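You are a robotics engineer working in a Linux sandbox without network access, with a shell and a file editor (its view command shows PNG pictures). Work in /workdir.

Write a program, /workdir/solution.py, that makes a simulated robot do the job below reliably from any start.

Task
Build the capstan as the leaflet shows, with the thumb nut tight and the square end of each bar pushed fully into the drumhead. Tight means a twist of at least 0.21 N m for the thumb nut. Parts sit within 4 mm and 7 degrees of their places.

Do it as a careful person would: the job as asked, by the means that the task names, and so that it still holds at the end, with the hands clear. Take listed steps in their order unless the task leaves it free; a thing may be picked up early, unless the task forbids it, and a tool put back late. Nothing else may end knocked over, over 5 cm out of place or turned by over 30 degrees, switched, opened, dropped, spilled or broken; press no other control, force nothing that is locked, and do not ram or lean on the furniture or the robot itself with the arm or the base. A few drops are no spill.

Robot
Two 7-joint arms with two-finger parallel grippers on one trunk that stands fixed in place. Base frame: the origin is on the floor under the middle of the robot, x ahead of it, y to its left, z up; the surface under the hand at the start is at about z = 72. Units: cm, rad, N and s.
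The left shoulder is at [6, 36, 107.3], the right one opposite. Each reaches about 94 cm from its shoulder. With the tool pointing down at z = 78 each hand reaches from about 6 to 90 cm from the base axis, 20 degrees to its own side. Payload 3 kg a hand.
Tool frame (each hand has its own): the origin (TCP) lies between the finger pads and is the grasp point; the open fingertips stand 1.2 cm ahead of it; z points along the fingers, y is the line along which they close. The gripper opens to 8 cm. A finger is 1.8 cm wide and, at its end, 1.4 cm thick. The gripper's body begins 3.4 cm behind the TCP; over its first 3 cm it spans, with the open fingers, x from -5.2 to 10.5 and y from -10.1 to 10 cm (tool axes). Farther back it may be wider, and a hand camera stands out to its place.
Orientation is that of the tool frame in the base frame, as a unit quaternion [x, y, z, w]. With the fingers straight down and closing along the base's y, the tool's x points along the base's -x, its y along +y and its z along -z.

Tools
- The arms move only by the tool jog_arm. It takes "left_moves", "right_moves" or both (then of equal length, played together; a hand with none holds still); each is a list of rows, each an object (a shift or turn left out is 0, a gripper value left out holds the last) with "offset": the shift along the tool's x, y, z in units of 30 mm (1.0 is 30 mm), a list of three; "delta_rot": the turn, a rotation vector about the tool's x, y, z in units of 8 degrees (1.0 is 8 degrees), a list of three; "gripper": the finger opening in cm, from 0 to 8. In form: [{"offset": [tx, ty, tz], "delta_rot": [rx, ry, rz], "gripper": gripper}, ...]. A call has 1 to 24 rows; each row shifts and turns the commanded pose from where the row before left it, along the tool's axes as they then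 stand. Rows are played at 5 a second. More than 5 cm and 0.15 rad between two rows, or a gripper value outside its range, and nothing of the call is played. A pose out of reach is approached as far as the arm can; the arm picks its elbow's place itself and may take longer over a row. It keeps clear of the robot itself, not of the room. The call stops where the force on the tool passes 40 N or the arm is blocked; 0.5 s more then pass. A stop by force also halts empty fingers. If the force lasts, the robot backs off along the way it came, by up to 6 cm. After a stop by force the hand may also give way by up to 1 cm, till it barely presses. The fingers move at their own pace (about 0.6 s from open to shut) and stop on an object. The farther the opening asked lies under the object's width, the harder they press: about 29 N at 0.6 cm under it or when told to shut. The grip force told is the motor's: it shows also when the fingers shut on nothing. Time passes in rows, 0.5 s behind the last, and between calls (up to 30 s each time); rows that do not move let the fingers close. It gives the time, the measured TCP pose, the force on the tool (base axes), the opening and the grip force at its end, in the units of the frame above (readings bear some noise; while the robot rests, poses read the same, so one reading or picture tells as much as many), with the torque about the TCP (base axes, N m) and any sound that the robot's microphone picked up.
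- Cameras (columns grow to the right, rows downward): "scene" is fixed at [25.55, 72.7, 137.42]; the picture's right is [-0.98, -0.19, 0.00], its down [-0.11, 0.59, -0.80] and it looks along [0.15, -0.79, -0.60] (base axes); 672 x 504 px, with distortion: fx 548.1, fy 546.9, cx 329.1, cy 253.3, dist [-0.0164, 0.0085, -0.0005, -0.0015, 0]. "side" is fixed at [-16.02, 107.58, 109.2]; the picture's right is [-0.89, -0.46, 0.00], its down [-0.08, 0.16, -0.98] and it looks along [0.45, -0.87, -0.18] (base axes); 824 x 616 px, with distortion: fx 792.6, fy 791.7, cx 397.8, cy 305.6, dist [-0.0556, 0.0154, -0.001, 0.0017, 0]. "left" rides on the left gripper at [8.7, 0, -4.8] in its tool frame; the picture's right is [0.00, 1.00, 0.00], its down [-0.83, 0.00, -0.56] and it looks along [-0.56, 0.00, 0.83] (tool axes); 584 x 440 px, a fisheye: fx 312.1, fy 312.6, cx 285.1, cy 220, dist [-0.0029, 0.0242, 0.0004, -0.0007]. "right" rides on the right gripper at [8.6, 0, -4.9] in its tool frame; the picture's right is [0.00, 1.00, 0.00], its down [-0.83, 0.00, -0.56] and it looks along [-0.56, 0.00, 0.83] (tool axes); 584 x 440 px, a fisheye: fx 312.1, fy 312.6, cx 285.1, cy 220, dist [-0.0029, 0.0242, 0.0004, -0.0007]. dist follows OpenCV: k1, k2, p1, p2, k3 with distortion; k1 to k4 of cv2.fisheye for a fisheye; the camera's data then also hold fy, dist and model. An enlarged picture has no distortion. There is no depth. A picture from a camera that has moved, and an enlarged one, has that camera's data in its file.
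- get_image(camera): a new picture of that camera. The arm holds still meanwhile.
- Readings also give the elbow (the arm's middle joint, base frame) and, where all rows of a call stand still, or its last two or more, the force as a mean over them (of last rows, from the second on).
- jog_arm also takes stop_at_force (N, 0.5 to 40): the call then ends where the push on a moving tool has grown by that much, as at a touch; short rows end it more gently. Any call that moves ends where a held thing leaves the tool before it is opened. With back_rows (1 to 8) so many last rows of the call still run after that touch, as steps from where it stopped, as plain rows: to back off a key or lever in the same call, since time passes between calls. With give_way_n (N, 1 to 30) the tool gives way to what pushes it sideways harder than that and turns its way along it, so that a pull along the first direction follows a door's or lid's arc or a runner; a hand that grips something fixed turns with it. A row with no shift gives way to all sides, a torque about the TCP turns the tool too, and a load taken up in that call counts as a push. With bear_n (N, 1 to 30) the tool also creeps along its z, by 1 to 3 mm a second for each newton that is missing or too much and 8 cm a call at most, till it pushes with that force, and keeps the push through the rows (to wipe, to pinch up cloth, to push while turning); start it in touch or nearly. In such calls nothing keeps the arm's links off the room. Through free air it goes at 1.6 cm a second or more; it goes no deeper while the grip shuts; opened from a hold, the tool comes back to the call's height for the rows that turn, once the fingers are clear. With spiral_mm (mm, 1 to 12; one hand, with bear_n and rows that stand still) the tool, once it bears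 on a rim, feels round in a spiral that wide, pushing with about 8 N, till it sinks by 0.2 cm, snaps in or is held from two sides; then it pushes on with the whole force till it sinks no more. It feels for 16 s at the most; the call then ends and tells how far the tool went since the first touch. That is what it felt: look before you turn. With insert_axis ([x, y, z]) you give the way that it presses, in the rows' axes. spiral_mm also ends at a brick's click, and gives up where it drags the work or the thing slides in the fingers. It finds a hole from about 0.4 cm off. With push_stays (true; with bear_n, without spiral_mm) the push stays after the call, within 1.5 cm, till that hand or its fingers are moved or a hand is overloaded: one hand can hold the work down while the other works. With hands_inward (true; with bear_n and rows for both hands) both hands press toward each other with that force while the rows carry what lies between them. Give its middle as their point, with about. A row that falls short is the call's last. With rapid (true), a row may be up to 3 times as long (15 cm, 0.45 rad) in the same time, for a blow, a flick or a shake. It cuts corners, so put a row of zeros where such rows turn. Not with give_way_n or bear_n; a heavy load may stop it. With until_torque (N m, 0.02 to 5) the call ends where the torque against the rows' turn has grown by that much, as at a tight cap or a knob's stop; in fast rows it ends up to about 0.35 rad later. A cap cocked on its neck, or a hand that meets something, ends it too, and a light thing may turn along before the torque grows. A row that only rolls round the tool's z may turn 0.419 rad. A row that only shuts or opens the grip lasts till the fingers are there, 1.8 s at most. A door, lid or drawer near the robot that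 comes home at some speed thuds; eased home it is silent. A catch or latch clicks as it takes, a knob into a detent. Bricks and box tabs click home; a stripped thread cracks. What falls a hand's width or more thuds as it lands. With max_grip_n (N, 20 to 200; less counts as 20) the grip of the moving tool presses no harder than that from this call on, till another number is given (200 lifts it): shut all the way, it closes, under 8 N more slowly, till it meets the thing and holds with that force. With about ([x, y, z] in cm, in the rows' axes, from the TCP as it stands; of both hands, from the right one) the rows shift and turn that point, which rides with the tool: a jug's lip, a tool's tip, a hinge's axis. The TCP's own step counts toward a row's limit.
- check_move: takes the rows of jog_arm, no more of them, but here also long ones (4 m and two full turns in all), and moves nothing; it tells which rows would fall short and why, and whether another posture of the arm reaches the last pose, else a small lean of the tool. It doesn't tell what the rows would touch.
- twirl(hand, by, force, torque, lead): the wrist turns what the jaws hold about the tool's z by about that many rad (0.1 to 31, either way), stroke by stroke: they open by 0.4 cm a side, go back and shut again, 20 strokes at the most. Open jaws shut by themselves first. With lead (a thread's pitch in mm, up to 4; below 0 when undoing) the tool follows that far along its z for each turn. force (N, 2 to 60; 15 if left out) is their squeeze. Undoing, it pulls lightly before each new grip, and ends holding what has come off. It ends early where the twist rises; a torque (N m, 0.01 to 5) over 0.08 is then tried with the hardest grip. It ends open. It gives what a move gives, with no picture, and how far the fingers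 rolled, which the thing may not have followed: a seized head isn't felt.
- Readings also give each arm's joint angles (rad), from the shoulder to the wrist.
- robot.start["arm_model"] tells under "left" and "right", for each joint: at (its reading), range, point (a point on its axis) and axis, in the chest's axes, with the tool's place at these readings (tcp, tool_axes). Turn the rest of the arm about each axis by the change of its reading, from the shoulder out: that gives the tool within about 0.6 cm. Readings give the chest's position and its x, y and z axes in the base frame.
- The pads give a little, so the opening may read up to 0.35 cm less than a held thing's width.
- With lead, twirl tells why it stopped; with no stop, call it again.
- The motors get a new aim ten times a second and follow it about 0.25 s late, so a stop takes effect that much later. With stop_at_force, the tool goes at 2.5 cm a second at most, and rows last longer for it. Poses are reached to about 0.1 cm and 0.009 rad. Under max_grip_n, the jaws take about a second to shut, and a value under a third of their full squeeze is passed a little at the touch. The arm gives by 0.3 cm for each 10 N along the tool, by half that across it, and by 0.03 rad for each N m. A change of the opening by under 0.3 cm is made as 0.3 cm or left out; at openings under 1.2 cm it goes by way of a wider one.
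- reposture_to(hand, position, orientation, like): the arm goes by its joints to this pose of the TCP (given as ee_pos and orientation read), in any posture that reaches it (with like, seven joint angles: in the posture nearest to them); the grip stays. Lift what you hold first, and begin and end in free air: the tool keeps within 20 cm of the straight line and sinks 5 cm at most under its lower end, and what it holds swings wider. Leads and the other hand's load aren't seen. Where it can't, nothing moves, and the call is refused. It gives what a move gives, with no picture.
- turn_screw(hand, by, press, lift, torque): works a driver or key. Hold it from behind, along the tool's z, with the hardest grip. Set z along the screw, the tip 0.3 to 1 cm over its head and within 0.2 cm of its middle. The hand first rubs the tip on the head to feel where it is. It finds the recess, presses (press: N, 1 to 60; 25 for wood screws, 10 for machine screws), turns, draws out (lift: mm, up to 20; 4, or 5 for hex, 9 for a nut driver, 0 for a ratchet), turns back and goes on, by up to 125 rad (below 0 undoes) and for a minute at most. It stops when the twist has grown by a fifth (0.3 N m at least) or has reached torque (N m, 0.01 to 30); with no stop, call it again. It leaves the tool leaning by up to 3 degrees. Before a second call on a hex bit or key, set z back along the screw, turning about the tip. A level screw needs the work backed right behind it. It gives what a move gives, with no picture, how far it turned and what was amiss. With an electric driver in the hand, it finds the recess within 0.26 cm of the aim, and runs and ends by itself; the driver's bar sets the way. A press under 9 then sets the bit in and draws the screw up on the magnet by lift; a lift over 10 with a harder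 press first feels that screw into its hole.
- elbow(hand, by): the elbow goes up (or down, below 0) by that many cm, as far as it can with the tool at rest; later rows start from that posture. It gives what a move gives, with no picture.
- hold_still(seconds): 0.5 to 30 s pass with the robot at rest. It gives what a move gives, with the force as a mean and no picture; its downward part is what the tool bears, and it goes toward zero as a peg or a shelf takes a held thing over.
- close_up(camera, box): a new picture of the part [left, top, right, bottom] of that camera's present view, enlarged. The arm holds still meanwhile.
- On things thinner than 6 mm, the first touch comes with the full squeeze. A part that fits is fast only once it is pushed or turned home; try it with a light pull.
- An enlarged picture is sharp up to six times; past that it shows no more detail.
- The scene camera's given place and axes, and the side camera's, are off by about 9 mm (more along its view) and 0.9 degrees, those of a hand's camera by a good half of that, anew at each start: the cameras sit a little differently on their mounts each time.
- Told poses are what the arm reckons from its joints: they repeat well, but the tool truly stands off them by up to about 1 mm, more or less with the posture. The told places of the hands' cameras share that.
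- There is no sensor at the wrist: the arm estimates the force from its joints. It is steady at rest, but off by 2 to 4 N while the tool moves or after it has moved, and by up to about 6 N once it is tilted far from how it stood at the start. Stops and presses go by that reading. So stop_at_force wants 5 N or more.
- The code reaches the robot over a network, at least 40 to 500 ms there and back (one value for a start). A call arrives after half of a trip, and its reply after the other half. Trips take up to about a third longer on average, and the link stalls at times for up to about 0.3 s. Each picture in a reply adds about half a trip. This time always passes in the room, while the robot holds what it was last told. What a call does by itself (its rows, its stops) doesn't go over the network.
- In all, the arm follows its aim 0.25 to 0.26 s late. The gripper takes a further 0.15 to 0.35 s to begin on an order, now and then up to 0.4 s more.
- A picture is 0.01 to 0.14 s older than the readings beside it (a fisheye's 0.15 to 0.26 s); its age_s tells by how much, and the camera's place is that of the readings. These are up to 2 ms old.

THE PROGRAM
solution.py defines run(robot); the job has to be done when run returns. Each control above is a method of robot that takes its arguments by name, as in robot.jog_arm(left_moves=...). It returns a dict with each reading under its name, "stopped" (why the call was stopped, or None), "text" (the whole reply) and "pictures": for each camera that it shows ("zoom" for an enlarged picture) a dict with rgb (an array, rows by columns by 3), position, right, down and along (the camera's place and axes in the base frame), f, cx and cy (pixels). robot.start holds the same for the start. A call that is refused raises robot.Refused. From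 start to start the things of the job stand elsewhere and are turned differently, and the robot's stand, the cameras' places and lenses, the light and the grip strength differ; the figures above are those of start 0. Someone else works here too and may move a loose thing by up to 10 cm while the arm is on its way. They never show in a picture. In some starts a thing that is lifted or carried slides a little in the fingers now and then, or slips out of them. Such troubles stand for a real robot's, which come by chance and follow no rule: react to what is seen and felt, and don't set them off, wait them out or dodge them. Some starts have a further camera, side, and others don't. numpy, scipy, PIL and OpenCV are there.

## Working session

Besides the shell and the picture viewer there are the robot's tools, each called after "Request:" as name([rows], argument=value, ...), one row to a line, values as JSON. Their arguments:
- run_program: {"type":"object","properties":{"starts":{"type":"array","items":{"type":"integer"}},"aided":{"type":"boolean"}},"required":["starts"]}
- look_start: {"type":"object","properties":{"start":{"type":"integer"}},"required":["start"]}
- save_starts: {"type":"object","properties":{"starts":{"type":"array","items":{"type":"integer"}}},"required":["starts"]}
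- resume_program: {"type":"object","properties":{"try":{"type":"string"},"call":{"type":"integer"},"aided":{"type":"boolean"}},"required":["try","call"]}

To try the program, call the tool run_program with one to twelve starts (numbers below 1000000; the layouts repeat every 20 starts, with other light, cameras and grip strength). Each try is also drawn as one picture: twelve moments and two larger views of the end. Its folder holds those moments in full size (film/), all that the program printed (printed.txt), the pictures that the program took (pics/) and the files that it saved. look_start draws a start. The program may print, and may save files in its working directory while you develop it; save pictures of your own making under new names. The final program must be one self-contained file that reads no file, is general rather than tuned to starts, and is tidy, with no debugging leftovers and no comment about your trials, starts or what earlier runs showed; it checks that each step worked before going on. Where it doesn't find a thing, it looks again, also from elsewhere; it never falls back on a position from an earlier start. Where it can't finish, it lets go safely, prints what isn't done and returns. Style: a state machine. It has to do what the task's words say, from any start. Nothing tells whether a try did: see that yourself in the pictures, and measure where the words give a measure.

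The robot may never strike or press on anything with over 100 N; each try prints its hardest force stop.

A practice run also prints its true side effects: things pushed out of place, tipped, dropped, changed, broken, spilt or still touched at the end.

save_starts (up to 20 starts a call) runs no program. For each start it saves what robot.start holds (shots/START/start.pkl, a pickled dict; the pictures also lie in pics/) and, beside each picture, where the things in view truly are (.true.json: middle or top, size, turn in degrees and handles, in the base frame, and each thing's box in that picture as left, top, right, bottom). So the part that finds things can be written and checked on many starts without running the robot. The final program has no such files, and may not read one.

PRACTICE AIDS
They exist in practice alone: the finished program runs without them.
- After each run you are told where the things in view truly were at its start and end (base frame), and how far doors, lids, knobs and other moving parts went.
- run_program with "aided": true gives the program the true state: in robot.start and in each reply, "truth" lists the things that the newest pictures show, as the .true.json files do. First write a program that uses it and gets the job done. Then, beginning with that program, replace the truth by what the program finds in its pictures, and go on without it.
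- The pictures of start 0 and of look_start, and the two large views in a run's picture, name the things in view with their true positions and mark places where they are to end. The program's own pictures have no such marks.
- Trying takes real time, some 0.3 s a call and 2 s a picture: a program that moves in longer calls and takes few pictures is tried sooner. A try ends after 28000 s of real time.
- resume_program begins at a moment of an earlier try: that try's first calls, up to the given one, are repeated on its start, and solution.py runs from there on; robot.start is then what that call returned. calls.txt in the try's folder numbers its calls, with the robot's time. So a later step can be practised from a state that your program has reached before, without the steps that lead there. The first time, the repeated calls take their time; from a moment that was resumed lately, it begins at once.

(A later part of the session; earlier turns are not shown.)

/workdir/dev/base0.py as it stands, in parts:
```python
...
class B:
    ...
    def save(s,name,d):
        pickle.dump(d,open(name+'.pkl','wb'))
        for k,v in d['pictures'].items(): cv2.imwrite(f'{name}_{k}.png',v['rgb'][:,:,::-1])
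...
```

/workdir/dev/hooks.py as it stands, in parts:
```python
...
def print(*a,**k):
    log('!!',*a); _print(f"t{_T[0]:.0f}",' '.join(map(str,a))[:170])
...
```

Request:
run_program(starts=[83,84,85,86,87,88,89,90,91,92,93,94])

```text
start 83: the program ran to its end; ended at 1158 s after 598 calls; force stops 0; side effects: none; picture: runs/046_start83/film.png
truly, at the start (base frame, cm): capstan whelp middle [60.5, 23.5, 75.8], turned -90.0 degrees; capstan whelp middle [60.5, 29.0, 75.8], turned -90.0 degrees; capstan whelp middle [54.5, 23.5, 75.8], turned -90.0 degrees; capstan whelp middle [54.5, 29.0, 75.8], turned -90.0 degrees; capstan whelp middle [48.5, 23.5, 75.8], turned -90.0 degrees; capstan whelp middle [48.5, 29.0, 75.8], turned -90.0 degrees; drumhead middle [35.8, 27.2, 74.5], turned 41.0 degrees; capstan bar middle [61.5, -19.0, 74.1], turned -90.0 degrees; capstan bar middle [57.3, -19.0, 74.1], turned -90.0 degrees; capstan bar middle [53.1, -19.0, 74.1], turned -90.0 degrees; capstan bar middle [48.9, -19.0, 74.1], turned -90.0 degrees; capstan bar middle [44.7, -19.0, 74.1], turned -90.0 degrees; capstan bar middle [40.5, -19.0, 74.1], turned -90.0 degrees; thumb nut middle [42.7, 17.5, 73.8], turned 128.0 degrees; capstan barrel middle [54.0, 5.0, 78.7], turned -90.0 degrees; capstan board middle [51.0, 5.0, 72.9], turned -90.0 degrees
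truly, at the end (base frame, cm): capstan whelp middle [56.5, 6.5, 77.4], turned 30.0 degrees; capstan whelp middle [56.5, 3.6, 77.4], turned -30.0 degrees; capstan whelp middle [51.4, 6.5, 77.4], turned 150.0 degrees; capstan whelp middle [54.0, 2.1, 77.4], turned -90.0 degrees; capstan whelp middle [54.0, 7.9, 77.4], turned 90.0 degrees; capstan whelp middle [51.4, 3.6, 77.4], turned -150.0 degrees; drumhead middle [54.0, 5.0, 82.1], turned 29.0 degrees; capstan bar middle [60.2, 8.6, 81.6], turned 30.0 degrees; capstan bar middle [53.9, -2.2, 81.6], turned -91.0 degrees; capstan bar middle [47.7, 1.5, 81.6], turned -151.0 degrees; capstan bar middle [60.2, 1.4, 81.6], turned -30.0 degrees; capstan bar middle [54.0, 12.3, 81.6], turned 90.0 degrees; capstan bar middle [47.8, 8.7, 81.6], turned 150.0 degrees; thumb nut middle [54.0, 5.0, 84.7], turned 109.0 degrees
CARRY: the part has slipped out of the left hand

start 84: the program ran to its end; ended at 1027 s after 545 calls; force stops 0; side effects: none; picture: runs/046_start84/film.png
truly, at the start (base frame, cm): capstan whelp middle [55.5, 18.5, 75.8], turned -90.0 degrees; capstan whelp middle [55.5, 24.0, 75.8], turned -90.0 degrees; capstan whelp middle [49.5, 18.5, 75.8], turned -90.0 degrees; capstan whelp middle [49.5, 24.0, 75.8], turned -90.0 degrees; capstan whelp middle [43.5, 18.5, 75.8], turned -90.0 degrees; capstan whelp middle [43.5, 24.0, 75.8], turned -90.0 degrees; drumhead middle [28.9, 3.1, 74.5], turned -72.0 degrees; capstan bar middle [56.5, -24.0, 74.1], turned -90.0 degrees; capstan bar middle [52.3, -24.0, 74.1], turned -90.0 degrees; capstan bar middle [48.1, -24.0, 74.1], turned -90.0 degrees; capstan bar middle [43.9, -24.0, 74.1], turned -90.0 degrees; capstan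 bar middle [39.7, -24.0, 74.1], turned -90.0 degrees; capstan bar middle [35.5, -24.0, 74.1], turned -90.0 degrees; thumb nut middle [42.4, 10.5, 73.8], turned 167.0 degrees; capstan leaflet middle [75.6, -8.2, 85.3], turned -90.0 degrees; capstan barrel middle [49.0, 0.0, 78.7], turned -90.0 degrees
truly, at the end (base frame, cm): capstan whelp middle [49.1, -3.0, 77.4], turned -90.0 degrees; capstan whelp middle [51.6, -1.5, 77.4], turned -30.0 degrees; capstan whelp middle [49.1, 2.8, 77.4], turned 90.0 degrees; capstan whelp middle [46.5, -1.5, 77.4], turned -150.0 degrees; capstan whelp middle [51.6, 1.4, 77.4], turned 30.0 degrees; capstan whelp middle [46.6, 1.4, 77.4], turned 150.0 degrees; drumhead middle [49.1, -0.1, 82.1], turned -90.0 degrees; capstan bar middle [49.1, -7.3, 81.6], turned -90.0 degrees; capstan bar middle [49.1, 7.2, 81.6], turned 90.0 degrees; capstan bar middle [55.3, -3.7, 81.6], turned -30.0 degrees; capstan bar middle [55.3, 3.5, 81.6], turned 30.0 degrees; capstan bar middle [42.8, 3.6, 81.6], turned 150.0 degrees; capstan bar middle [42.8, -3.6, 81.6], turned -150.0 degrees; thumb nut middle [49.1, 0.0, 84.7], turned 170.0 degrees
CARRY: the part has slipped out of the left hand

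start 85: the program ran to its end; ended at 1120 s after 561 calls; force stops 0; side effects: none; picture: runs/046_start85/film.png
truly, at the start (base frame, cm): capstan whelp middle [65.5, 28.5, 75.8], turned -90.0 degrees; capstan whelp middle [65.5, 34.0, 75.8], turned -90.0 degrees; capstan whelp middle [59.5, 28.5, 75.8], turned -90.0 degrees; capstan whelp middle [59.5, 34.0, 75.8], turned -90.0 degrees; capstan whelp middle [53.5, 28.5, 75.8], turned -90.0 degrees; capstan whelp middle [53.5, 34.0, 75.8], turned -90.0 degrees; drumhead middle [46.4, 11.0, 74.5], turned -86.0 degrees; capstan bar middle [66.5, -14.0, 74.1], turned -90.0 degrees; capstan bar middle [62.3, -14.0, 74.1], turned -90.0 degrees; capstan bar middle [58.1, -14.0, 74.1], turned -90.0 degrees; capstan bar middle [53.9, -14.0, 74.1], turned -90.0 degrees; capstan bar middle [49.7, -14.0, 74.1], turned -90.0 degrees; capstan bar middle [45.5, -14.0, 74.1], turned -90.0 degrees; thumb nut middle [38.3, 21.8, 73.2], turned -85.0 degrees; capstan barrel middle [59.0, 10.0, 78.7], turned -90.0 degrees; capstan board middle [56.0, 10.0, 72.9], turned -90.0 degrees
truly, at the end (base frame, cm): capstan whelp middle [56.4, 8.6, 77.4], turned -150.0 degrees; capstan whelp middle [61.5, 8.6, 77.4], turned -30.0 degrees; capstan whelp middle [61.5, 11.6, 77.4], turned 30.0 degrees; capstan whelp middle [59.0, 7.2, 77.4], turned -90.0 degrees; capstan whelp middle [56.4, 11.5, 77.4], turned 150.0 degrees; capstan whelp middle [59.0, 13.0, 77.4], turned 90.0 degrees; drumhead middle [59.0, 10.1, 82.1], turned -90.0 degrees; capstan bar middle [52.7, 6.5, 81.6], turned -150.0 degrees; capstan bar middle [65.2, 6.5, 81.6], turned -30.0 degrees; capstan bar middle [59.0, 2.9, 81.6], turned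 -90.0 degrees; capstan bar middle [65.3, 13.7, 81.6], turned 30.0 degrees; capstan bar middle [59.0, 17.3, 81.6], turned 90.0 degrees; capstan bar middle [52.8, 13.7, 81.6], turned 150.0 degrees; thumb nut middle [59.0, 10.1, 84.7], turned 19.0 degrees
GRASP: the thumb nut is no longer where it was

start 86: the program ran to its end; ended at 945 s after 510 calls; force stops 0; side effects: none; picture: runs/046_start86/film.png
truly, at the start (base frame, cm): capstan whelp middle [70.5, 23.5, 75.8], turned -90.0 degrees; capstan whelp middle [70.5, 29.0, 75.8], turned -90.0 degrees; capstan whelp middle [64.5, 23.5, 75.8], turned -90.0 degrees; capstan whelp middle [64.5, 29.0, 75.8], turned -90.0 degrees; capstan whelp middle [58.5, 23.5, 75.8], turned -90.0 degrees; capstan whelp middle [58.5, 29.0, 75.8], turned -90.0 degrees; drumhead middle [49.7, 18.2, 74.5], turned 158.0 degrees; capstan bar middle [71.5, -19.0, 74.1], turned -90.0 degrees; capstan bar middle [67.3, -19.0, 74.1], turned -90.0 degrees; capstan bar middle [63.1, -19.0, 74.1], turned -90.0 degrees; capstan bar middle [58.9, -19.0, 74.1], turned -90.0 degrees; capstan bar middle [54.7, -19.0, 74.1], turned -90.0 degrees; capstan bar middle [50.5, -19.0, 74.1], turned -90.0 degrees; thumb nut middle [43.0, 33.5, 72.9], turned 50.0 degrees; capstan barrel middle [64.0, 5.0, 78.7], turned -90.0 degrees; capstan board middle [61.0, 5.0, 72.9], turned -90.0 degrees
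truly, at the end (base frame, cm): capstan whelp middle [66.4, 3.5, 77.4], turned -30.0 degrees; capstan whelp middle [66.4, 6.3, 77.4], turned 30.0 degrees; capstan whelp middle [63.9, 2.0, 77.4], turned -90.0 degrees; capstan whelp middle [61.4, 6.4, 77.4], turned 150.0 degrees; capstan whelp middle [63.9, 7.8, 77.4], turned 90.0 degrees; capstan whelp middle [61.4, 3.5, 77.4], turned -150.0 degrees; drumhead middle [63.9, 4.9, 82.1], turned 152.0 degrees; capstan bar middle [57.5, 8.3, 81.6], turned 152.0 degrees; capstan bar middle [63.6, 12.1, 81.6], turned 92.0 degrees; capstan bar middle [64.2, -2.3, 81.6], turned -88.0 degrees; capstan bar middle [70.3, 1.6, 81.6], turned -27.0 degrees; capstan bar middle [70.0, 8.8, 81.6], turned 32.0 degrees; capstan bar middle [57.8, 1.1, 81.6], turned -148.0 degrees; thumb nut middle [63.9, 4.9, 84.7], turned 18.0 degrees

start 87: the program ran to its end; ended at 992 s after 504 calls; force stops 0; side effects: none; picture: runs/046_start87/film.png
truly, at the start (base frame, cm): capstan whelp middle [65.5, 23.5, 75.8], turned -90.0 degrees; capstan whelp middle [65.5, 29.0, 75.8], turned -90.0 degrees; capstan whelp middle [59.5, 23.5, 75.8], turned -90.0 degrees; capstan whelp middle [59.5, 29.0, 75.8], turned -90.0 degrees; capstan whelp middle [53.5, 23.5, 75.8], turned -90.0 degrees; capstan whelp middle [53.5, 29.0, 75.8], turned -90.0 degrees; drumhead middle [42.5, 29.4, 74.5], turned 58.0 degrees; capstan bar middle [66.5, -19.0, 74.1], turned -90.0 degrees; capstan bar middle [62.3, -19.0, 74.1], turned -90.0 degrees; capstan bar middle [58.1, -19.0, 74.1], turned -90.0 degrees; capstan bar middle [53.9, -19.0, 74.1], turned -90.0 degrees; capstan bar middle [49.7, -19.0, 74.1], turned -90.0 degrees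; capstan bar middle [45.5, -19.0, 74.1], turned -90.0 degrees; thumb nut middle [37.8, 13.7, 72.9], turned -90.0 degrees; capstan barrel middle [59.0, 5.0, 78.7], turned -90.0 degrees; capstan board middle [56.0, 5.0, 72.9], turned -90.0 degrees
truly, at the end (base frame, cm): capstan whelp middle [56.5, 3.6, 77.4], turned -151.0 degrees; capstan whelp middle [61.6, 6.4, 77.4], turned 29.0 degrees; capstan whelp middle [59.1, 8.0, 77.4], turned 88.0 degrees; capstan whelp middle [59.0, 2.1, 77.4], turned -91.0 degrees; capstan whelp middle [56.6, 6.5, 77.4], turned 149.0 degrees; capstan whelp middle [61.6, 3.5, 77.4], turned -31.0 degrees; drumhead middle [59.1, 5.0, 82.1], turned 29.0 degrees; capstan bar middle [65.4, 8.5, 81.6], turned 29.0 degrees; capstan bar middle [52.9, 8.7, 81.6], turned 149.0 degrees; capstan bar middle [59.0, -2.2, 81.6], turned -91.0 degrees; capstan bar middle [65.3, 1.3, 81.6], turned -31.0 degrees; capstan bar middle [59.2, 12.2, 81.6], turned 89.0 degrees; capstan bar middle [52.8, 1.5, 81.6], turned -151.0 degrees; thumb nut middle [59.1, 5.0, 84.7], turned -133.0 degrees

start 88: the program ran to its end; ended at 990 s after 520 calls; force stops 0; side effects: none; picture: runs/046_start88/film.png
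truly, at the start (base frame, cm): capstan whelp middle [55.5, 23.5, 75.8], turned -90.0 degrees; capstan whelp middle [55.5, 29.0, 75.8], turned -90.0 degrees; capstan whelp middle [49.5, 23.5, 75.8], turned -90.0 degrees; capstan whelp middle [49.5, 29.0, 75.8], turned -90.0 degrees; capstan whelp middle [43.5, 23.5, 75.8], turned -90.0 degrees; capstan whelp middle [43.5, 29.0, 75.8], turned -90.0 degrees; drumhead middle [32.6, 33.3, 74.5], turned -6.0 degrees; capstan bar middle [56.5, -19.0, 74.1], turned -90.0 degrees; capstan bar middle [52.3, -19.0, 74.1], turned -90.0 degrees; capstan bar middle [48.1, -19.0, 74.1], turned -90.0 degrees; capstan bar middle [43.9, -19.0, 74.1], turned -90.0 degrees; capstan bar middle [39.7, -19.0, 74.1], turned -90.0 degrees; capstan bar middle [35.5, -19.0, 74.1], turned -90.0 degrees; thumb nut middle [43.0, 34.0, 73.8], turned -90.0 degrees; capstan barrel middle [49.0, 5.0, 78.7], turned -90.0 degrees; capstan board middle [46.0, 5.0, 72.9], turned -90.0 degrees
truly, at the end (base frame, cm): capstan whelp middle [51.5, 3.6, 77.4], turned -30.0 degrees; capstan whelp middle [51.5, 6.5, 77.4], turned 30.0 degrees; capstan whelp middle [46.4, 3.6, 77.4], turned -150.0 degrees; capstan whelp middle [49.0, 2.2, 77.4], turned -90.0 degrees; capstan whelp middle [46.5, 6.4, 77.4], turned 150.0 degrees; capstan whelp middle [49.0, 7.9, 77.4], turned 90.0 degrees; drumhead middle [49.0, 5.0, 82.1], turned 30.0 degrees; capstan bar middle [49.0, 12.2, 81.6], turned 90.0 degrees; capstan bar middle [55.3, 8.6, 81.6], turned 30.0 degrees; capstan bar middle [55.3, 1.4, 81.6], turned -30.0 degrees; capstan bar middle [42.7, 8.6, 81.6], turned 150.0 degrees; capstan bar middle [49.0, -2.2, 81.6], turned -90.0 degrees; capstan bar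 middle [42.8, 1.4, 81.6], turned -150.0 degrees; thumb nut middle [49.0, 5.0, 84.7], turned -70.0 degrees

start 89: the program ran to its end; ended at 1149 s after 611 calls; force stops 0; side effects: none; picture: runs/046_start89/film.png
truly, at the start (base frame, cm): capstan whelp middle [65.5, 8.5, 75.8], turned -90.0 degrees; capstan whelp middle [65.5, 14.0, 75.8], turned -90.0 degrees; capstan whelp middle [59.5, 8.5, 75.8], turned -90.0 degrees; capstan whelp middle [59.5, 14.0, 75.8], turned -90.0 degrees; capstan whelp middle [53.5, 8.5, 75.8], turned -90.0 degrees; capstan whelp middle [53.5, 14.0, 75.8], turned -90.0 degrees; drumhead middle [44.1, -18.8, 74.5], turned 97.0 degrees; capstan bar middle [66.5, -34.0, 74.1], turned -90.0 degrees; capstan bar middle [62.3, -34.0, 74.1], turned -90.0 degrees; capstan bar middle [58.1, -34.0, 74.1], turned -90.0 degrees; capstan bar middle [53.9, -34.0, 74.1], turned -90.0 degrees; capstan bar middle [49.7, -34.0, 74.1], turned -90.0 degrees; capstan bar middle [45.5, -34.0, 74.1], turned -90.0 degrees; thumb nut middle [38.3, -1.6, 73.2], turned 122.0 degrees; capstan barrel middle [59.0, -10.0, 78.7], turned -90.0 degrees; capstan board middle [56.0, -10.0, 72.9], turned -90.0 degrees
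truly, at the end (base frame, cm): capstan whelp middle [61.5, -8.6, 77.4], turned 30.0 degrees; capstan whelp middle [59.0, -7.1, 77.4], turned 90.0 degrees; capstan whelp middle [59.0, -12.9, 77.4], turned -90.0 degrees; capstan whelp middle [56.5, -8.6, 77.4], turned 150.0 degrees; capstan whelp middle [61.5, -11.4, 77.4], turned -30.0 degrees; capstan whelp middle [56.4, -11.5, 77.4], turned -150.0 degrees; drumhead middle [59.0, -10.0, 82.1], turned 90.0 degrees; capstan bar middle [65.2, -6.4, 81.6], turned 30.0 degrees; capstan bar middle [65.2, -13.6, 81.6], turned -29.0 degrees; capstan bar middle [52.7, -13.6, 81.6], turned -150.0 degrees; capstan bar middle [52.7, -6.3, 81.6], turned 150.0 degrees; capstan bar middle [59.0, -2.8, 81.6], turned 90.0 degrees; capstan bar middle [59.0, -17.2, 81.6], turned -90.0 degrees; thumb nut middle [59.0, -10.0, 84.7], turned 106.0 degrees
CARRY: the part has slipped out of the left hand
SET_DOWN: the part has slipped out of the left hand

start 90: the program ran to its end; ended at 1306 s after 653 calls; force stops 0; side effects: none; picture: runs/046_start90/film.png
truly, at the start (base frame, cm): capstan whelp middle [60.5, 18.5, 75.8], turned -90.0 degrees; capstan whelp middle [60.5, 24.0, 75.8], turned -90.0 degrees; capstan whelp middle [54.5, 18.5, 75.8], turned -90.0 degrees; capstan whelp middle [54.5, 24.0, 75.8], turned -90.0 degrees; capstan whelp middle [48.5, 18.5, 75.8], turned -90.0 degrees; capstan whelp middle [48.5, 24.0, 75.8], turned -90.0 degrees; drumhead middle [36.9, 15.7, 74.5], turned 151.0 degrees; capstan bar middle [61.5, -24.0, 74.1], turned -90.0 degrees; capstan bar middle [57.3, -24.0, 74.1], turned -90.0 degrees; capstan bar middle [53.1, -24.0, 74.1], turned -90.0 degrees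; capstan bar middle [48.9, -24.0, 74.1], turned -90.0 degrees; capstan bar middle [44.7, -24.0, 74.1], turned -90.0 degrees; capstan bar middle [40.5, -24.0, 74.1], turned -90.0 degrees; thumb nut middle [46.2, 9.5, 73.8], turned 166.0 degrees; capstan barrel middle [54.0, 0.0, 78.7], turned -90.0 degrees; capstan leaflet middle [83.2, 10.9, 85.3], turned -99.0 degrees
truly, at the end (base frame, cm): capstan whelp middle [51.4, 1.4, 77.4], turned 149.0 degrees; capstan whelp middle [56.4, -1.6, 77.4], turned -31.0 degrees; capstan whelp middle [51.4, -1.5, 77.4], turned -150.0 degrees; capstan whelp middle [54.0, 2.8, 77.4], turned 89.0 degrees; capstan whelp middle [53.9, -3.0, 77.4], turned -90.0 degrees; capstan whelp middle [56.5, 1.4, 77.4], turned 29.0 degrees; drumhead middle [54.0, -0.1, 82.1], turned 150.0 degrees; capstan bar middle [53.9, -7.3, 81.6], turned -90.0 degrees; capstan bar middle [60.3, 3.5, 81.6], turned 30.0 degrees; capstan bar middle [60.2, -3.7, 81.6], turned -30.0 degrees; capstan bar middle [47.7, 3.5, 81.6], turned 150.0 degrees; capstan bar middle [47.7, -3.7, 81.6], turned -150.0 degrees; capstan bar middle [54.0, 7.1, 81.6], turned 90.0 degrees; thumb nut middle [54.0, -0.1, 84.7], turned -160.0 degrees

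start 91: the program ran to its end; ended at 993 s after 547 calls; force stops 0; side effects: none; picture: runs/046_start91/film.png
truly, at the start (base frame, cm): capstan whelp middle [55.5, 13.5, 75.8], turned -90.0 degrees; capstan whelp middle [55.5, 19.0, 75.8], turned -90.0 degrees; capstan whelp middle [49.5, 13.5, 75.8], turned -90.0 degrees; capstan whelp middle [49.5, 19.0, 75.8], turned -90.0 degrees; capstan whelp middle [43.5, 13.5, 75.8], turned -90.0 degrees; capstan whelp middle [43.5, 19.0, 75.8], turned -90.0 degrees; drumhead middle [32.3, 17.6, 74.5], turned -107.0 degrees; capstan bar middle [56.5, -29.0, 74.1], turned -90.0 degrees; capstan bar middle [52.3, -29.0, 74.1], turned -90.0 degrees; capstan bar middle [48.1, -29.0, 74.1], turned -90.0 degrees; capstan bar middle [43.9, -29.0, 74.1], turned -90.0 degrees; capstan bar middle [39.7, -29.0, 74.1], turned -90.0 degrees; capstan bar middle [35.5, -29.0, 74.1], turned -90.0 degrees; thumb nut middle [38.4, 1.8, 73.8], turned 137.0 degrees; capstan leaflet middle [78.1, -12.3, 85.3], turned -101.0 degrees; capstan barrel middle [49.0, -5.0, 78.7], turned -90.0 degrees
truly, at the end (base frame, cm): capstan whelp middle [48.8, -2.2, 77.4], turned 90.0 degrees; capstan whelp middle [46.3, -6.6, 77.4], turned -150.0 degrees; capstan whelp middle [51.3, -6.6, 77.4], turned -30.0 degrees; capstan whelp middle [48.8, -8.1, 77.4], turned -90.0 degrees; capstan whelp middle [46.3, -3.7, 77.4], turned 150.0 degrees; capstan whelp middle [51.3, -3.7, 77.4], turned 30.0 degrees; drumhead middle [48.8, -5.2, 82.1], turned -90.0 degrees; capstan bar middle [48.8, 2.0, 81.6], turned 91.0 degrees; capstan bar middle [42.6, -1.5, 81.6], turned 150.0 degrees; capstan bar middle [55.1, -8.8, 81.6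], turned -30.0 degrees; capstan bar middle [48.9, -12.4, 81.6], turned -90.0 degrees; capstan bar middle [55.2, -1.5, 81.6], turned 30.0 degrees; capstan bar middle [42.6, -8.8, 81.6], turned -150.0 degrees; thumb nut middle [48.8, -5.1, 84.7], turned 139.0 degrees

start 92: the program ran to its end; ended at 1032 s after 504 calls; force stops 0; side effects: none; picture: runs/046_start92/film.png
truly, at the start (base frame, cm): capstan whelp middle [65.5, 18.5, 75.8], turned -90.0 degrees; capstan whelp middle [65.5, 24.0, 75.8], turned -90.0 degrees; capstan whelp middle [59.5, 18.5, 75.8], turned -90.0 degrees; capstan whelp middle [59.5, 24.0, 75.8], turned -90.0 degrees; capstan whelp middle [53.5, 18.5, 75.8], turned -90.0 degrees; capstan whelp middle [53.5, 24.0, 75.8], turned -90.0 degrees; drumhead middle [45.4, 17.0, 74.5], turned 31.0 degrees; capstan bar middle [66.5, -24.0, 74.1], turned -90.0 degrees; capstan bar middle [62.3, -24.0, 74.1], turned -90.0 degrees; capstan bar middle [58.1, -24.0, 74.1], turned -90.0 degrees; capstan bar middle [53.9, -24.0, 74.1], turned -90.0 degrees; capstan bar middle [49.7, -24.0, 74.1], turned -90.0 degrees; capstan bar middle [45.5, -24.0, 74.1], turned -90.0 degrees; thumb nut middle [44.1, -0.9, 73.8], turned -33.0 degrees; capstan barrel middle [59.0, 0.0, 78.7], turned -90.0 degrees; capstan board middle [56.0, 0.0, 72.9], turned -90.0 degrees
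truly, at the end (base frame, cm): capstan whelp middle [59.0, -3.1, 77.4], turned -92.0 degrees; capstan whelp middle [61.6, 1.2, 77.4], turned 28.0 degrees; capstan whelp middle [59.1, 2.7, 77.4], turned 88.0 degrees; capstan whelp middle [56.5, -1.6, 77.4], turned -152.0 degrees; capstan whelp middle [56.6, 1.3, 77.4], turned 148.0 degrees; capstan whelp middle [61.5, -1.7, 77.4], turned -31.0 degrees; drumhead middle [59.0, -0.2, 82.1], turned 28.0 degrees; capstan bar middle [58.8, -7.4, 81.6], turned -92.0 degrees; capstan bar middle [65.4, 3.3, 81.6], turned 28.0 degrees; capstan bar middle [59.3, 7.1, 81.6], turned 88.0 degrees; capstan bar middle [65.2, -3.9, 81.6], turned -32.0 degrees; capstan bar middle [52.7, -3.6, 81.6], turned -152.0 degrees; capstan bar middle [52.9, 3.6, 81.6], turned 148.0 degrees; thumb nut middle [59.0, -0.2, 84.7], turned -43.0 degrees

start 93: the program ran to its end; ended at 1001 s after 537 calls; force stops 0; side effects: none; picture: runs/046_start93/film.png
truly, at the start (base frame, cm): capstan whelp middle [75.5, 23.5, 75.8], turned -90.0 degrees; capstan whelp middle [75.5, 29.0, 75.8], turned -90.0 degrees; capstan whelp middle [69.5, 23.5, 75.8], turned -90.0 degrees; capstan whelp middle [69.5, 29.0, 75.8], turned -90.0 degrees; capstan whelp middle [63.5, 23.5, 75.8], turned -90.0 degrees; capstan whelp middle [63.5, 29.0, 75.8], turned -90.0 degrees; drumhead middle [53.8, 28.9, 74.5], turned 140.0 degrees; capstan bar middle [76.5, -19.0, 74.1], turned -90.0 degrees; capstan bar middle [72.3, -19.0, 74.1], turned -90.0 degrees; capstan bar middle [68.1, -19.0, 74.1], turned -90.0 degrees; capstan bar middle [63.9, -19.0, 74.1], turned -90.0 degrees; capstan bar middle [59.7, -19.0, 74.1], turned -90.0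 degrees; capstan bar middle [55.5, -19.0, 74.1], turned -90.0 degrees; thumb nut middle [61.2, 15.9, 73.8], turned 59.0 degrees; capstan barrel middle [69.0, 5.0, 78.7], turned -90.0 degrees; capstan board middle [66.0, 5.0, 72.9], turned -90.0 degrees
truly, at the end (base frame, cm): capstan whelp middle [71.4, 6.4, 77.4], turned 29.0 degrees; capstan whelp middle [66.4, 3.5, 77.4], turned -150.0 degrees; capstan whelp middle [71.5, 3.5, 77.4], turned -30.0 degrees; capstan whelp middle [68.9, 2.0, 77.4], turned -90.0 degrees; capstan whelp middle [66.4, 6.4, 77.4], turned 150.0 degrees; capstan whelp middle [68.9, 7.9, 77.4], turned 90.0 degrees; drumhead middle [68.9, 5.0, 82.1], turned 150.0 degrees; capstan bar middle [62.7, 8.6, 81.6], turned 150.0 degrees; capstan bar middle [62.6, 1.4, 81.6], turned -150.0 degrees; capstan bar middle [68.9, -2.2, 81.6], turned -90.0 degrees; capstan bar middle [75.2, 1.4, 81.6], turned -30.0 degrees; capstan bar middle [75.2, 8.6, 81.6], turned 30.0 degrees; capstan bar middle [69.0, 12.2, 81.6], turned 89.0 degrees; thumb nut middle [68.9, 5.0, 84.7], turned 48.0 degrees

start 94: the program ran to its end; ended at 1326 s after 679 calls; force stops 0; side effects: none; picture: runs/046_start94/film.png
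truly, at the start (base frame, cm): capstan whelp middle [70.5, 18.5, 75.8], turned -90.0 degrees; capstan whelp middle [70.5, 24.0, 75.8], turned -90.0 degrees; capstan whelp middle [64.5, 18.5, 75.8], turned -90.0 degrees; capstan whelp middle [64.5, 24.0, 75.8], turned -90.0 degrees; capstan whelp middle [58.5, 18.5, 75.8], turned -90.0 degrees; capstan whelp middle [58.5, 24.0, 75.8], turned -90.0 degrees; drumhead middle [48.8, 4.7, 74.5], turned 67.0 degrees; capstan bar middle [71.5, -24.0, 74.1], turned -90.0 degrees; capstan bar middle [67.3, -24.0, 74.1], turned -90.0 degrees; capstan bar middle [63.1, -24.0, 74.1], turned -90.0 degrees; capstan bar middle [58.9, -24.0, 74.1], turned -90.0 degrees; capstan bar middle [54.7, -24.0, 74.1], turned -90.0 degrees; capstan bar middle [50.5, -24.0, 74.1], turned -90.0 degrees; thumb nut middle [55.6, 14.5, 73.8], turned -89.0 degrees; capstan barrel middle [64.0, 0.0, 78.7], turned -90.0 degrees; capstan board middle [61.0, 0.0, 72.9], turned -90.0 degrees
truly, at the end (base frame, cm): capstan whelp middle [61.6, 1.8, 77.4], turned 141.0 degrees; capstan whelp middle [66.5, 1.0, 77.4], turned 21.0 degrees; capstan whelp middle [63.4, -2.9, 77.4], turned -99.0 degrees; capstan whelp middle [61.1, -1.1, 77.4], turned -159.0 degrees; capstan whelp middle [66.0, -1.9, 77.4], turned -39.0 degrees; capstan whelp middle [64.3, 2.8, 77.4], turned 81.0 degrees; drumhead middle [63.8, -0.1, 82.1], turned 81.0 degrees; capstan bar middle [70.5, 2.5, 81.6], turned 21.0 degrees; capstan bar middle [57.1, -2.7, 81.6], turned -159.0 degrees; capstan bar middle [64.9, 7.1, 81.6], turned 81.0 degrees; capstan bar middle [62.7, -7.2, 81.6], turned -99.0 degrees; capstan bar middle [69.4, -4.6, 81.6], turned -39.0 degrees; capstan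 bar middle [58.2, 4.4, 81.6], turned 141.0 degrees; thumb nut middle [63.8, -0.1, 84.7], turned -166.0 degrees
SEAT_WHELP: the part has slipped out of the left hand
CARRY: the part has slipped out of the left hand
INSPECT: the barrel is no longer where it was
INSPECT: the barrel is no longer where it was
```

View /workdir/runs/046_start94/film.png

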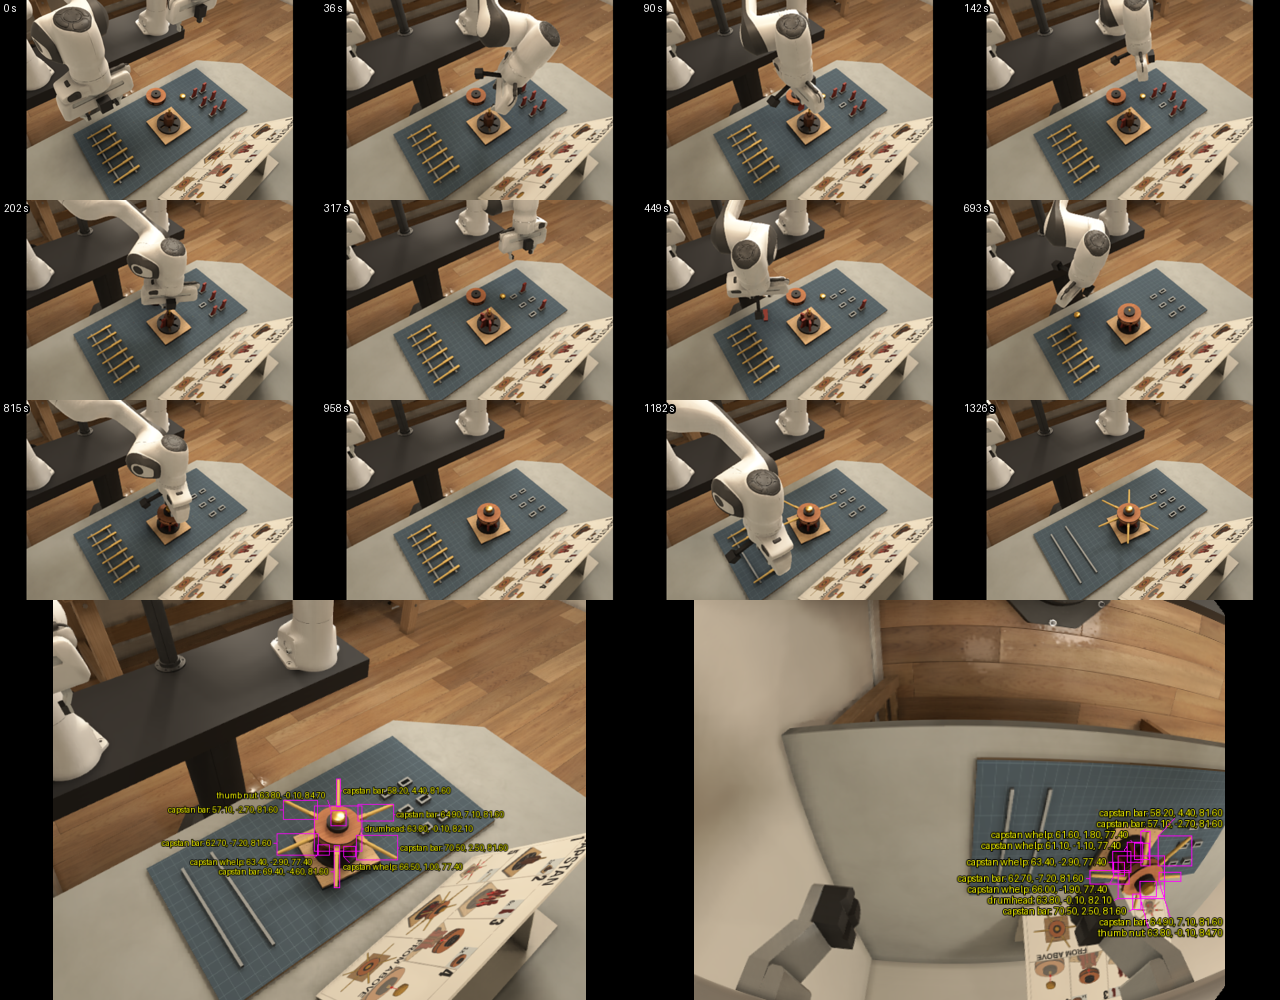

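```bash
cd /workdir; d=runs/046_start94; ls $d $d/film; ls $d/pics | grep png | tr '\n' ' ' | cut -c1-3500; echo; head -3 $d/calls.txt; cat $d/pics/$(ls $d/pics | grep json | sed -n 30p) | head -40
```

```text
runs/046_start94:
calls.txt
film
film.png
pics
printed.txt
solution.py

runs/046_start94/film:
00_0s.png
01_36s.png
02_90s.png
03_142s.png
04_202s.png
05_317s.png
06_449s.png
07_693s.png
08_815s.png
09_958s.png
10_1182s.png
11_1326s.png
000_left.png 000_right.png 000_scene.png 000_side.png 003_left.png 004_right.png 008_zoom.png 010_zoom.png 013_zoom.png 016_zoom.png 018_zoom.png 021_zoom.png 025_zoom.png 028_zoom.png 030_zoom.png 033_zoom.png 035_zoom.png 038_zoom.png 042_left.png 043_right.png 047_zoom.png 050_zoom.png 055_zoom.png 064_zoom.png 065_zoom.png 067_zoom.png 068_zoom.png 080_zoom.png 089_zoom.png 091_zoom.png 096_zoom.png 104_zoom.png 105_zoom.png 112_left.png 113_right.png 117_zoom.png 120_zoom.png 124_zoom.png 126_zoom.png 129_zoom.png 138_zoom.png 139_zoom.png 141_zoom.png 142_zoom.png 149_zoom.png 153_zoom.png 156_zoom.png 160_zoom.png 168_zoom.png 169_zoom.png 171_zoom.png 172_zoom.png 179_zoom.png 182_zoom.png 184_zoom.png 189_zoom.png 196_zoom.png 197_zoom.png 200_zoom.png 201_zoom.png 207_zoom.png 211_zoom.png 213_zoom.png 217_zoom.png 229_left.png 230_right.png 234_zoom.png 236_zoom.png 239_zoom.png 243_zoom.png 250_zoom.png 259_zoom.png 268_zoom.png 272_zoom.png 279_zoom.png 292_zoom.png 303_zoom.png 305_zoom.png 310_zoom.png 317_zoom.png 318_zoom.png 320_zoom.png 321_zoom.png 328_zoom.png 331_zoom.png 333_zoom.png 337_zoom.png 345_zoom.png 346_zoom.png 348_zoom.png 349_zoom.png 355_zoom.png 358_zoom.png 360_zoom.png 364_zoom.png 368_zoom.png 372_zoom.png 379_zoom.png 380_zoom.png 383_zoom.png 389_zoom.png 392_zoom.png 396_zoom.png 401_zoom.png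 408_zoom.png 409_zoom.png 413_zoom.png 421_zoom.png 425_zoom.png 430_zoom.png 437_zoom.png 438_zoom.png 440_zoom.png 531_zoom.png 535_zoom.png 537_zoom.png 542_left.png 543_right.png 546_zoom.png 548_zoom.png 552_left.png 553_right.png 556_zoom.png 558_zoom.png 562_zoom.png 566_zoom.png 570_zoom.png 581_zoom.png 583_zoom.png 590_zoom.png 598_zoom.png 602_zoom.png 606_zoom.png 613_zoom.png 615_zoom.png 622_zoom.png 627_zoom.png 631_zoom.png 635_zoom.png 642_zoom.png 644_zoom.png 650_zoom.png 654_zoom.png 658_zoom.png 663_zoom.png 670_zoom.png 672_zoom.png 678_zoom.png 682_zoom.png 686_zoom.png 690_zoom.png 698_zoom.png 700_zoom.png 706_zoom.png 710_zoom.png 714_zoom.png 718_zoom.png 725_zoom.png 727_zoom.png 734_zoom.png 736_zoom.png 738_zoom.png 

1 1.7 s reposture_to
2 3.5 s reposture_to
3 3.8 s get_image
{"position": [49.35, 5.26, 93.59], "right": [-0.8369, 0.5473, 0.0019], "down": [0.4081, 0.6216, 0.6687], "along": [0.3648, 0.5603, -0.7436], "f": 1294.2, "cx": 274.5, "cy": 273.9, "age_s": 0.232}
```

```bash
cd /workdir; d=runs/046_start94; awk 'NR>1{printf "%s:%s(%.1f) ", $1, substr($4,1,3), $2-p} {p=$2}' $d/calls.txt | tr ' ' '\n' | sed -n '415,545p' | tr '\n' ' '; echo; grep -n "close_up\|get_image" $d/calls.txt | awk -F: '$1>405 && $1<560{printf "%s | ", $2}'; python3 - <<'EOF'
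from PIL import Image
d='/workdir/runs/046_start94/'
names=['pics/438_zoom.png','pics/440_zoom.png','pics/531_zoom.png','pics/535_zoom.png','pics/537_zoom.png','pics/558_zoom.png']
m=Image.new('RGB',(1260,840))
for i,n in enumerate(names): m.paste(Image.open(d+n).convert('RGB').resize((420,420)),(420*(i%3),420*(i//3)))
m.save('/workdir/m1.png')
EOF
```

```text
416:jog(1.9) 417:jog(4.7) 418:jog(2.0) 419:jog(5.9) 420:jog(2.0) 421:jog(4.7) 422:jog(1.5) 423:jog(4.7) 424:jog(1.9) 425:jog(4.9) 426:jog(1.5) 427:jog(6.3) 428:jog(1.9) 429:jog(4.7) 430:jog(1.7) 431:jog(5.1) 432:jog(1.9) 433:jog(4.7) 434:jog(1.5) 435:jog(4.7) 436:jog(2.4) 437:jog(4.7) 438:jog(1.4) 439:jog(5.2) 440:jog(1.9) 441:jog(4.8) 442:jog(1.5) 443:jog(4.7) 444:jog(2.3) 445:jog(4.7) 446:jog(1.5) 447:jog(5.1) 448:jog(1.8) 449:jog(4.7) 450:jog(1.7) 451:jog(4.1) 452:jog(1.5) 453:jog(3.3) 454:jog(1.9) 455:jog(1.2) 456:jog(1.5) 457:jog(1.7) 458:jog(1.7) 459:jog(1.2) 460:jog(1.4) 461:jog(1.1) 462:jog(1.7) 463:jog(1.2) 464:jog(1.3) 465:jog(1.1) 466:jog(1.5) 467:jog(1.2) 468:jog(1.5) 469:jog(1.1) 470:jog(1.7) 471:jog(2.0) 472:jog(1.5) 473:jog(1.1) 474:jog(1.5) 475:jog(1.5) 476:jog(1.5) 477:jog(1.6) 478:clo(0.1) 479:rep(3.6) 480:rep(3.1) 481:clo(0.2) 482:rep(4.1) 483:clo(0.2) 484:jog(1.4) 485:rep(2.6) 486:jog(1.5) 487:rep(3.1) 488:get(0.1) 489:get(0.3) 490:rep(4.4) 491:rep(2.4) 492:clo(0.3) 493:rep(4.0) 494:clo(0.2) 495:jog(1.5) 496:rep(2.7) 497:rep(2.6) 498:get(0.2) 499:get(0.3) 500:rep(4.7) 501:rep(2.5) 502:clo(0.2) 503:rep(4.1) 504:clo(0.2) 505:rep(3.2) 506:jog(1.3) 507:clo(0.5) 508:jog(1.5) 509:rep(3.0) 510:jog(1.4) 511:clo(0.3) 512:jog(2.3) 513:rep(4.6) 514:jog(3.1) 515:clo(0.2) 516:jog(1.6) 517:jog(1.7) 518:jog(1.5) 519:jog(1.7) 520:jog(1.5) 521:rep(3.4) 522:rep(2.2) 523:rep(1.4) 524:rep(1.6) 525:rep(1.3) 526:clo(0.2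) 527:jog(3.1) 528:clo(0.3) 529:jog(1.8) 530:jog(2.0) 531:jog(4.5) 532:jog(1.3) 533:jog(1.5) 534:jog(1.5) 535:clo(0.2) 536:jog(1.8) 537:rep(1.5) 538:rep(1.5) 539:rep(1.7) 540:rep(2.6) 541:jog(1.2) 542:clo(0.3) 543:jog(1.6) 544:rep(3.1) 545:jog(1.3) 546:clo(0.4) 
478 954.5 s close_up | 481 961.4 s close_up | 483 965.7 s close_up | 488 974.4 s get_image | 489 974.7 s get_image | 492 981.8 s close_up | 494 986.0 s close_up | 498 993.0 s get_image | 499 993.3 s get_image | 502 1000.7 s close_up | 504 1005.0 s close_up | 507 1010.0 s close_up | 511 1016.2 s close_up | 515 1026.4 s close_up | 526 1044.5 s close_up | 528 1047.9 s close_up | 535 1060.7 s close_up | 542 1071.3 s close_up | 546 1077.7 s close_up | 550 1088.3 s close_up | 557 1099.6 s close_up | 559 1102.8 s close_up | 
```

View /workdir/m1.png

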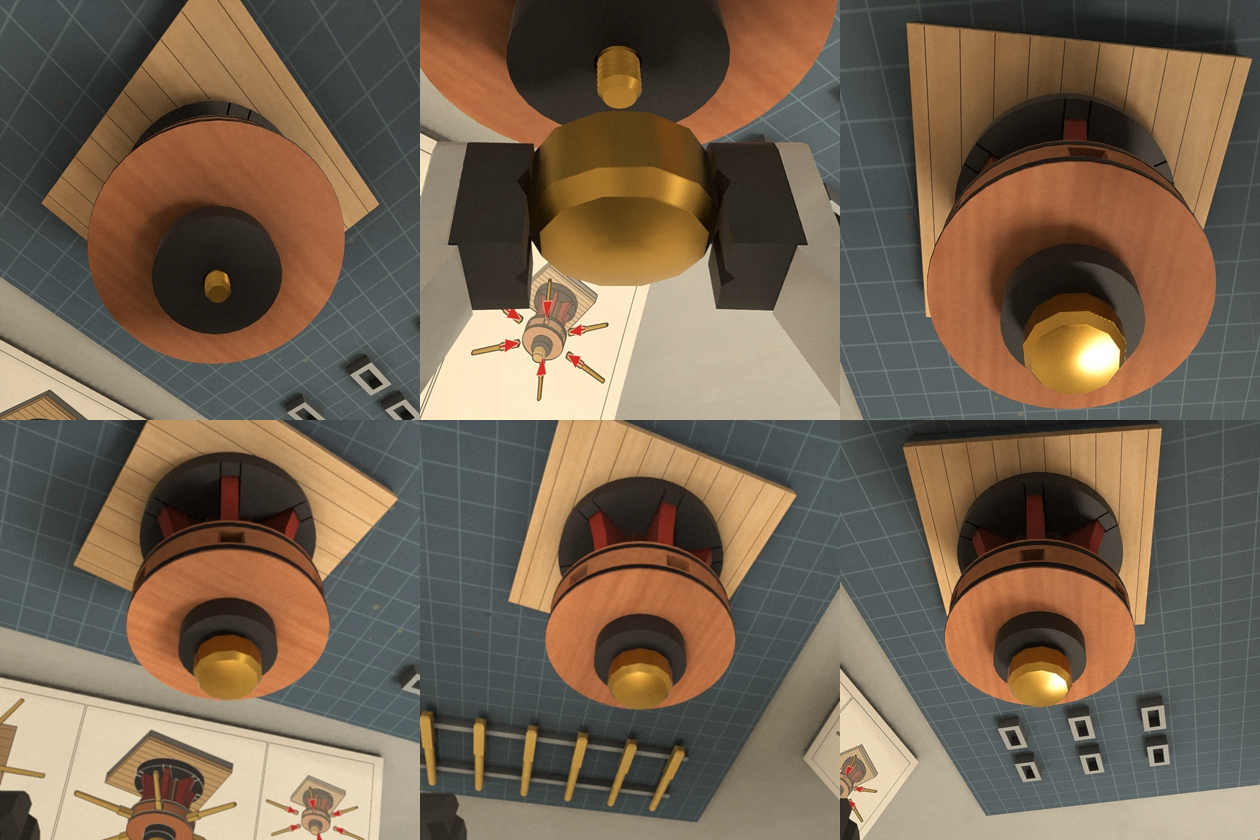

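```bash
cd /workdir; cat > dev/torque_test2.py <<'EOF'
import numpy as np
from scipy.spatial.transform import Rotation as R
CAP = 200
def run(robot):
    def yaw(r):
        m = R.from_quat(r["left_orientation"]).as_matrix()
        return np.degrees(np.arctan2(m[1, 1], m[0, 1])) - 90
    def go(deg=0.0, g=None, n=2, per=7.5, **kw):
        k = int(np.ceil(abs(deg) / per))
        rows = [{"delta_rot": [0, 0, deg / k / 8]} for _ in range(k)] + [{"offset": [0, 0, 0]} for _ in range(n)]
        if g is not None: rows[0]["gripper"] = g
        return robot.jog_arm(left_moves=rows, **kw)
    y0 = yaw(robot.start)
    print("y0", y0, "grip", robot.start["left_gripper_force"], robot.start["left_grip_width"], robot.start["left_ee_pos"])
    for sweep, per in ((150, 7.5), (30, 1.5), (3, 1.5), (3, 1.5), (5, 1.5), (5, 1.5), (30, 1.5)):
        r = go(g=4.1); r = go((yaw(r) - y0 + 180) % 360 - 180); t = r["t"]; a = go(g=0, max_grip_n=CAP)
        b = go(sweep, n=0, per=per)
        c = go(g=4.1)
        print(f"sweep {sweep}: shut in {a['t']-t:.1f}s g {a['left_gripper_force']} w {a['left_grip_width']} {yaw(a):.2f} Mz {a['left_moment'][2]:.2f} | turned {yaw(b):.2f} Mz {b['left_moment'][2]:.2f} w {b['left_grip_width']} g {b['left_gripper_force']} | open {yaw(c):.2f} Mz {c['left_moment'][2]:.2f}")
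EOF
cp dev/torque_test2.py solution.py
```

```text
(no output)
```

Request:
resume_program(try="046_start94", call=450)

```text
start 94: the program ran to its end; ended at 974 s after 35 calls; force stops 0; side effects: capstan nut is still touched; picture: runs/047_start94/film.png
truly, at the start (base frame, cm): capstan whelp middle [70.5, 18.5, 75.8], turned -90.0 degrees; capstan whelp middle [70.5, 24.0, 75.8], turned -90.0 degrees; capstan whelp middle [64.5, 18.5, 75.8], turned -90.0 degrees; capstan whelp middle [64.5, 24.0, 75.8], turned -90.0 degrees; capstan whelp middle [58.5, 18.5, 75.8], turned -90.0 degrees; capstan whelp middle [58.5, 24.0, 75.8], turned -90.0 degrees; drumhead middle [48.8, 4.7, 74.5], turned 67.0 degrees; capstan bar middle [71.5, -24.0, 74.1], turned -90.0 degrees; capstan bar middle [67.3, -24.0, 74.1], turned -90.0 degrees; capstan bar middle [63.1, -24.0, 74.1], turned -90.0 degrees; capstan bar middle [58.9, -24.0, 74.1], turned -90.0 degrees; capstan bar middle [54.7, -24.0, 74.1], turned -90.0 degrees; capstan bar middle [50.5, -24.0, 74.1], turned -90.0 degrees; thumb nut middle [55.6, 14.5, 73.8], turned -89.0 degrees; capstan barrel middle [64.0, 0.0, 78.7], turned -90.0 degrees; capstan board middle [61.0, 0.0, 72.9], turned -90.0 degrees
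truly, at the end (base frame, cm): capstan whelp middle [61.7, 1.4, 77.4], turned 143.0 degrees; capstan whelp middle [66.7, 0.9, 77.4], turned 23.0 degrees; capstan whelp middle [63.7, -3.2, 77.4], turned -96.0 degrees; capstan whelp middle [61.4, -1.5, 77.4], turned -156.0 degrees; capstan whelp middle [66.3, -2.0, 77.4], turned -36.0 degrees; capstan whelp middle [64.3, 2.6, 77.4], turned 84.0 degrees; drumhead middle [64.0, -0.3, 82.1], turned 84.0 degrees; capstan bar middle [71.4, -23.9, 74.1], turned -90.0 degrees; capstan bar middle [67.2, -23.9, 74.1], turned -90.0 degrees; capstan bar middle [63.0, -23.9, 74.1], turned -90.0 degrees; capstan bar middle [58.8, -23.9, 74.1], turned -90.0 degrees; capstan bar middle [54.6, -24.0, 74.1], turned -90.0 degrees; capstan bar middle [50.4, -24.0, 74.1], turned -90.0 degrees; thumb nut middle [64.0, -0.3, 84.7], turned -59.0 degrees; capstan barrel middle [64.0, -0.3, 78.7], turned -96.0 degrees; capstan board middle [60.9, 0.1, 72.9], turned -90.0 degrees
y0 0.11459106246550732 grip 0.0 7.98 [34.0, 36.01, 106.0]
sweep 150: shut in 1.9s g 16.2 w 0.0 0.11 Mz -0.22 | turned -149.98 Mz -0.24 w 0.0 g 15.4 | open -149.87 Mz -0.25
sweep 30: shut in 1.5s g 14.1 w 0.0 0.12 Mz -0.07 | turned -30.02 Mz -0.47 w 0.0 g 13.2 | open -29.91 Mz -0.44
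sweep 3: shut in 1.5s g 14.5 w 0.0 0.11 Mz -0.04 | turned -2.75 Mz -0.07 w 0.0 g 14.2 | open -2.75 Mz -0.11
sweep 3: shut in 1.6s g 15.5 w 0.0 0.00 Mz -0.06 | turned -2.98 Mz -0.20 w 0.0 g 15.3 | open -2.86 Mz -0.20
sweep 5: shut in 1.5s g 14.8 w 0.0 0.11 Mz -0.29 | turned -5.04 Mz -0.18 w 0.0 g 14.8 | open -5.04 Mz -0.04
sweep 5: shut in 1.8s g 16.7 w 0.0 -0.11 Mz -0.20 | turned -4.70 Mz -0.17 w 0.0 g 16.8 | open -4.70 Mz -0.28
sweep 30: shut in 1.7s g 16.4 w 0.0 -0.34 Mz -0.25 | turned -29.91 Mz -0.14 w 0.0 g 16.6 | open -29.91 Mz -0.14
```

```bash
cd /workdir; sed -i 's/left_/right_/g' dev/torque_test2.py; cp dev/torque_test2.py solution.py; d=runs/046_start94; awk 'NR>1{printf "%s:%s(%.1f) ", $1, substr($4,1,3), $2-p} {p=$2}' $d/calls.txt | tr ' ' '\n' | sed -n '380,416p' | tr '\n' ' '
```

```text
381:jog(3.3) 382:clo(0.2) 383:jog(1.7) 384:jog(1.8) 385:jog(1.5) 386:jog(1.6) 387:jog(1.6) 388:rep(2.5) 389:clo(0.2) 390:clo(0.9) 391:jog(2.0) 392:clo(0.2) 393:jog(2.1) 394:jog(1.7) 395:jog(5.1) 396:jog(2.1) 397:jog(4.8) 398:jog(1.5) 399:jog(4.6) 400:jog(1.8) 401:jog(4.7) 402:jog(1.3) 403:jog(4.7) 404:jog(1.4) 405:jog(4.6) 406:jog(1.5) 407:jog(4.8) 408:jog(1.9) 409:jog(4.7) 410:jog(1.5) 411:jog(4.7) 412:jog(1.7) 413:jog(4.7) 414:jog(1.5) 415:jog(4.7) 416:jog(1.9) 417:jog(4.7) 
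```

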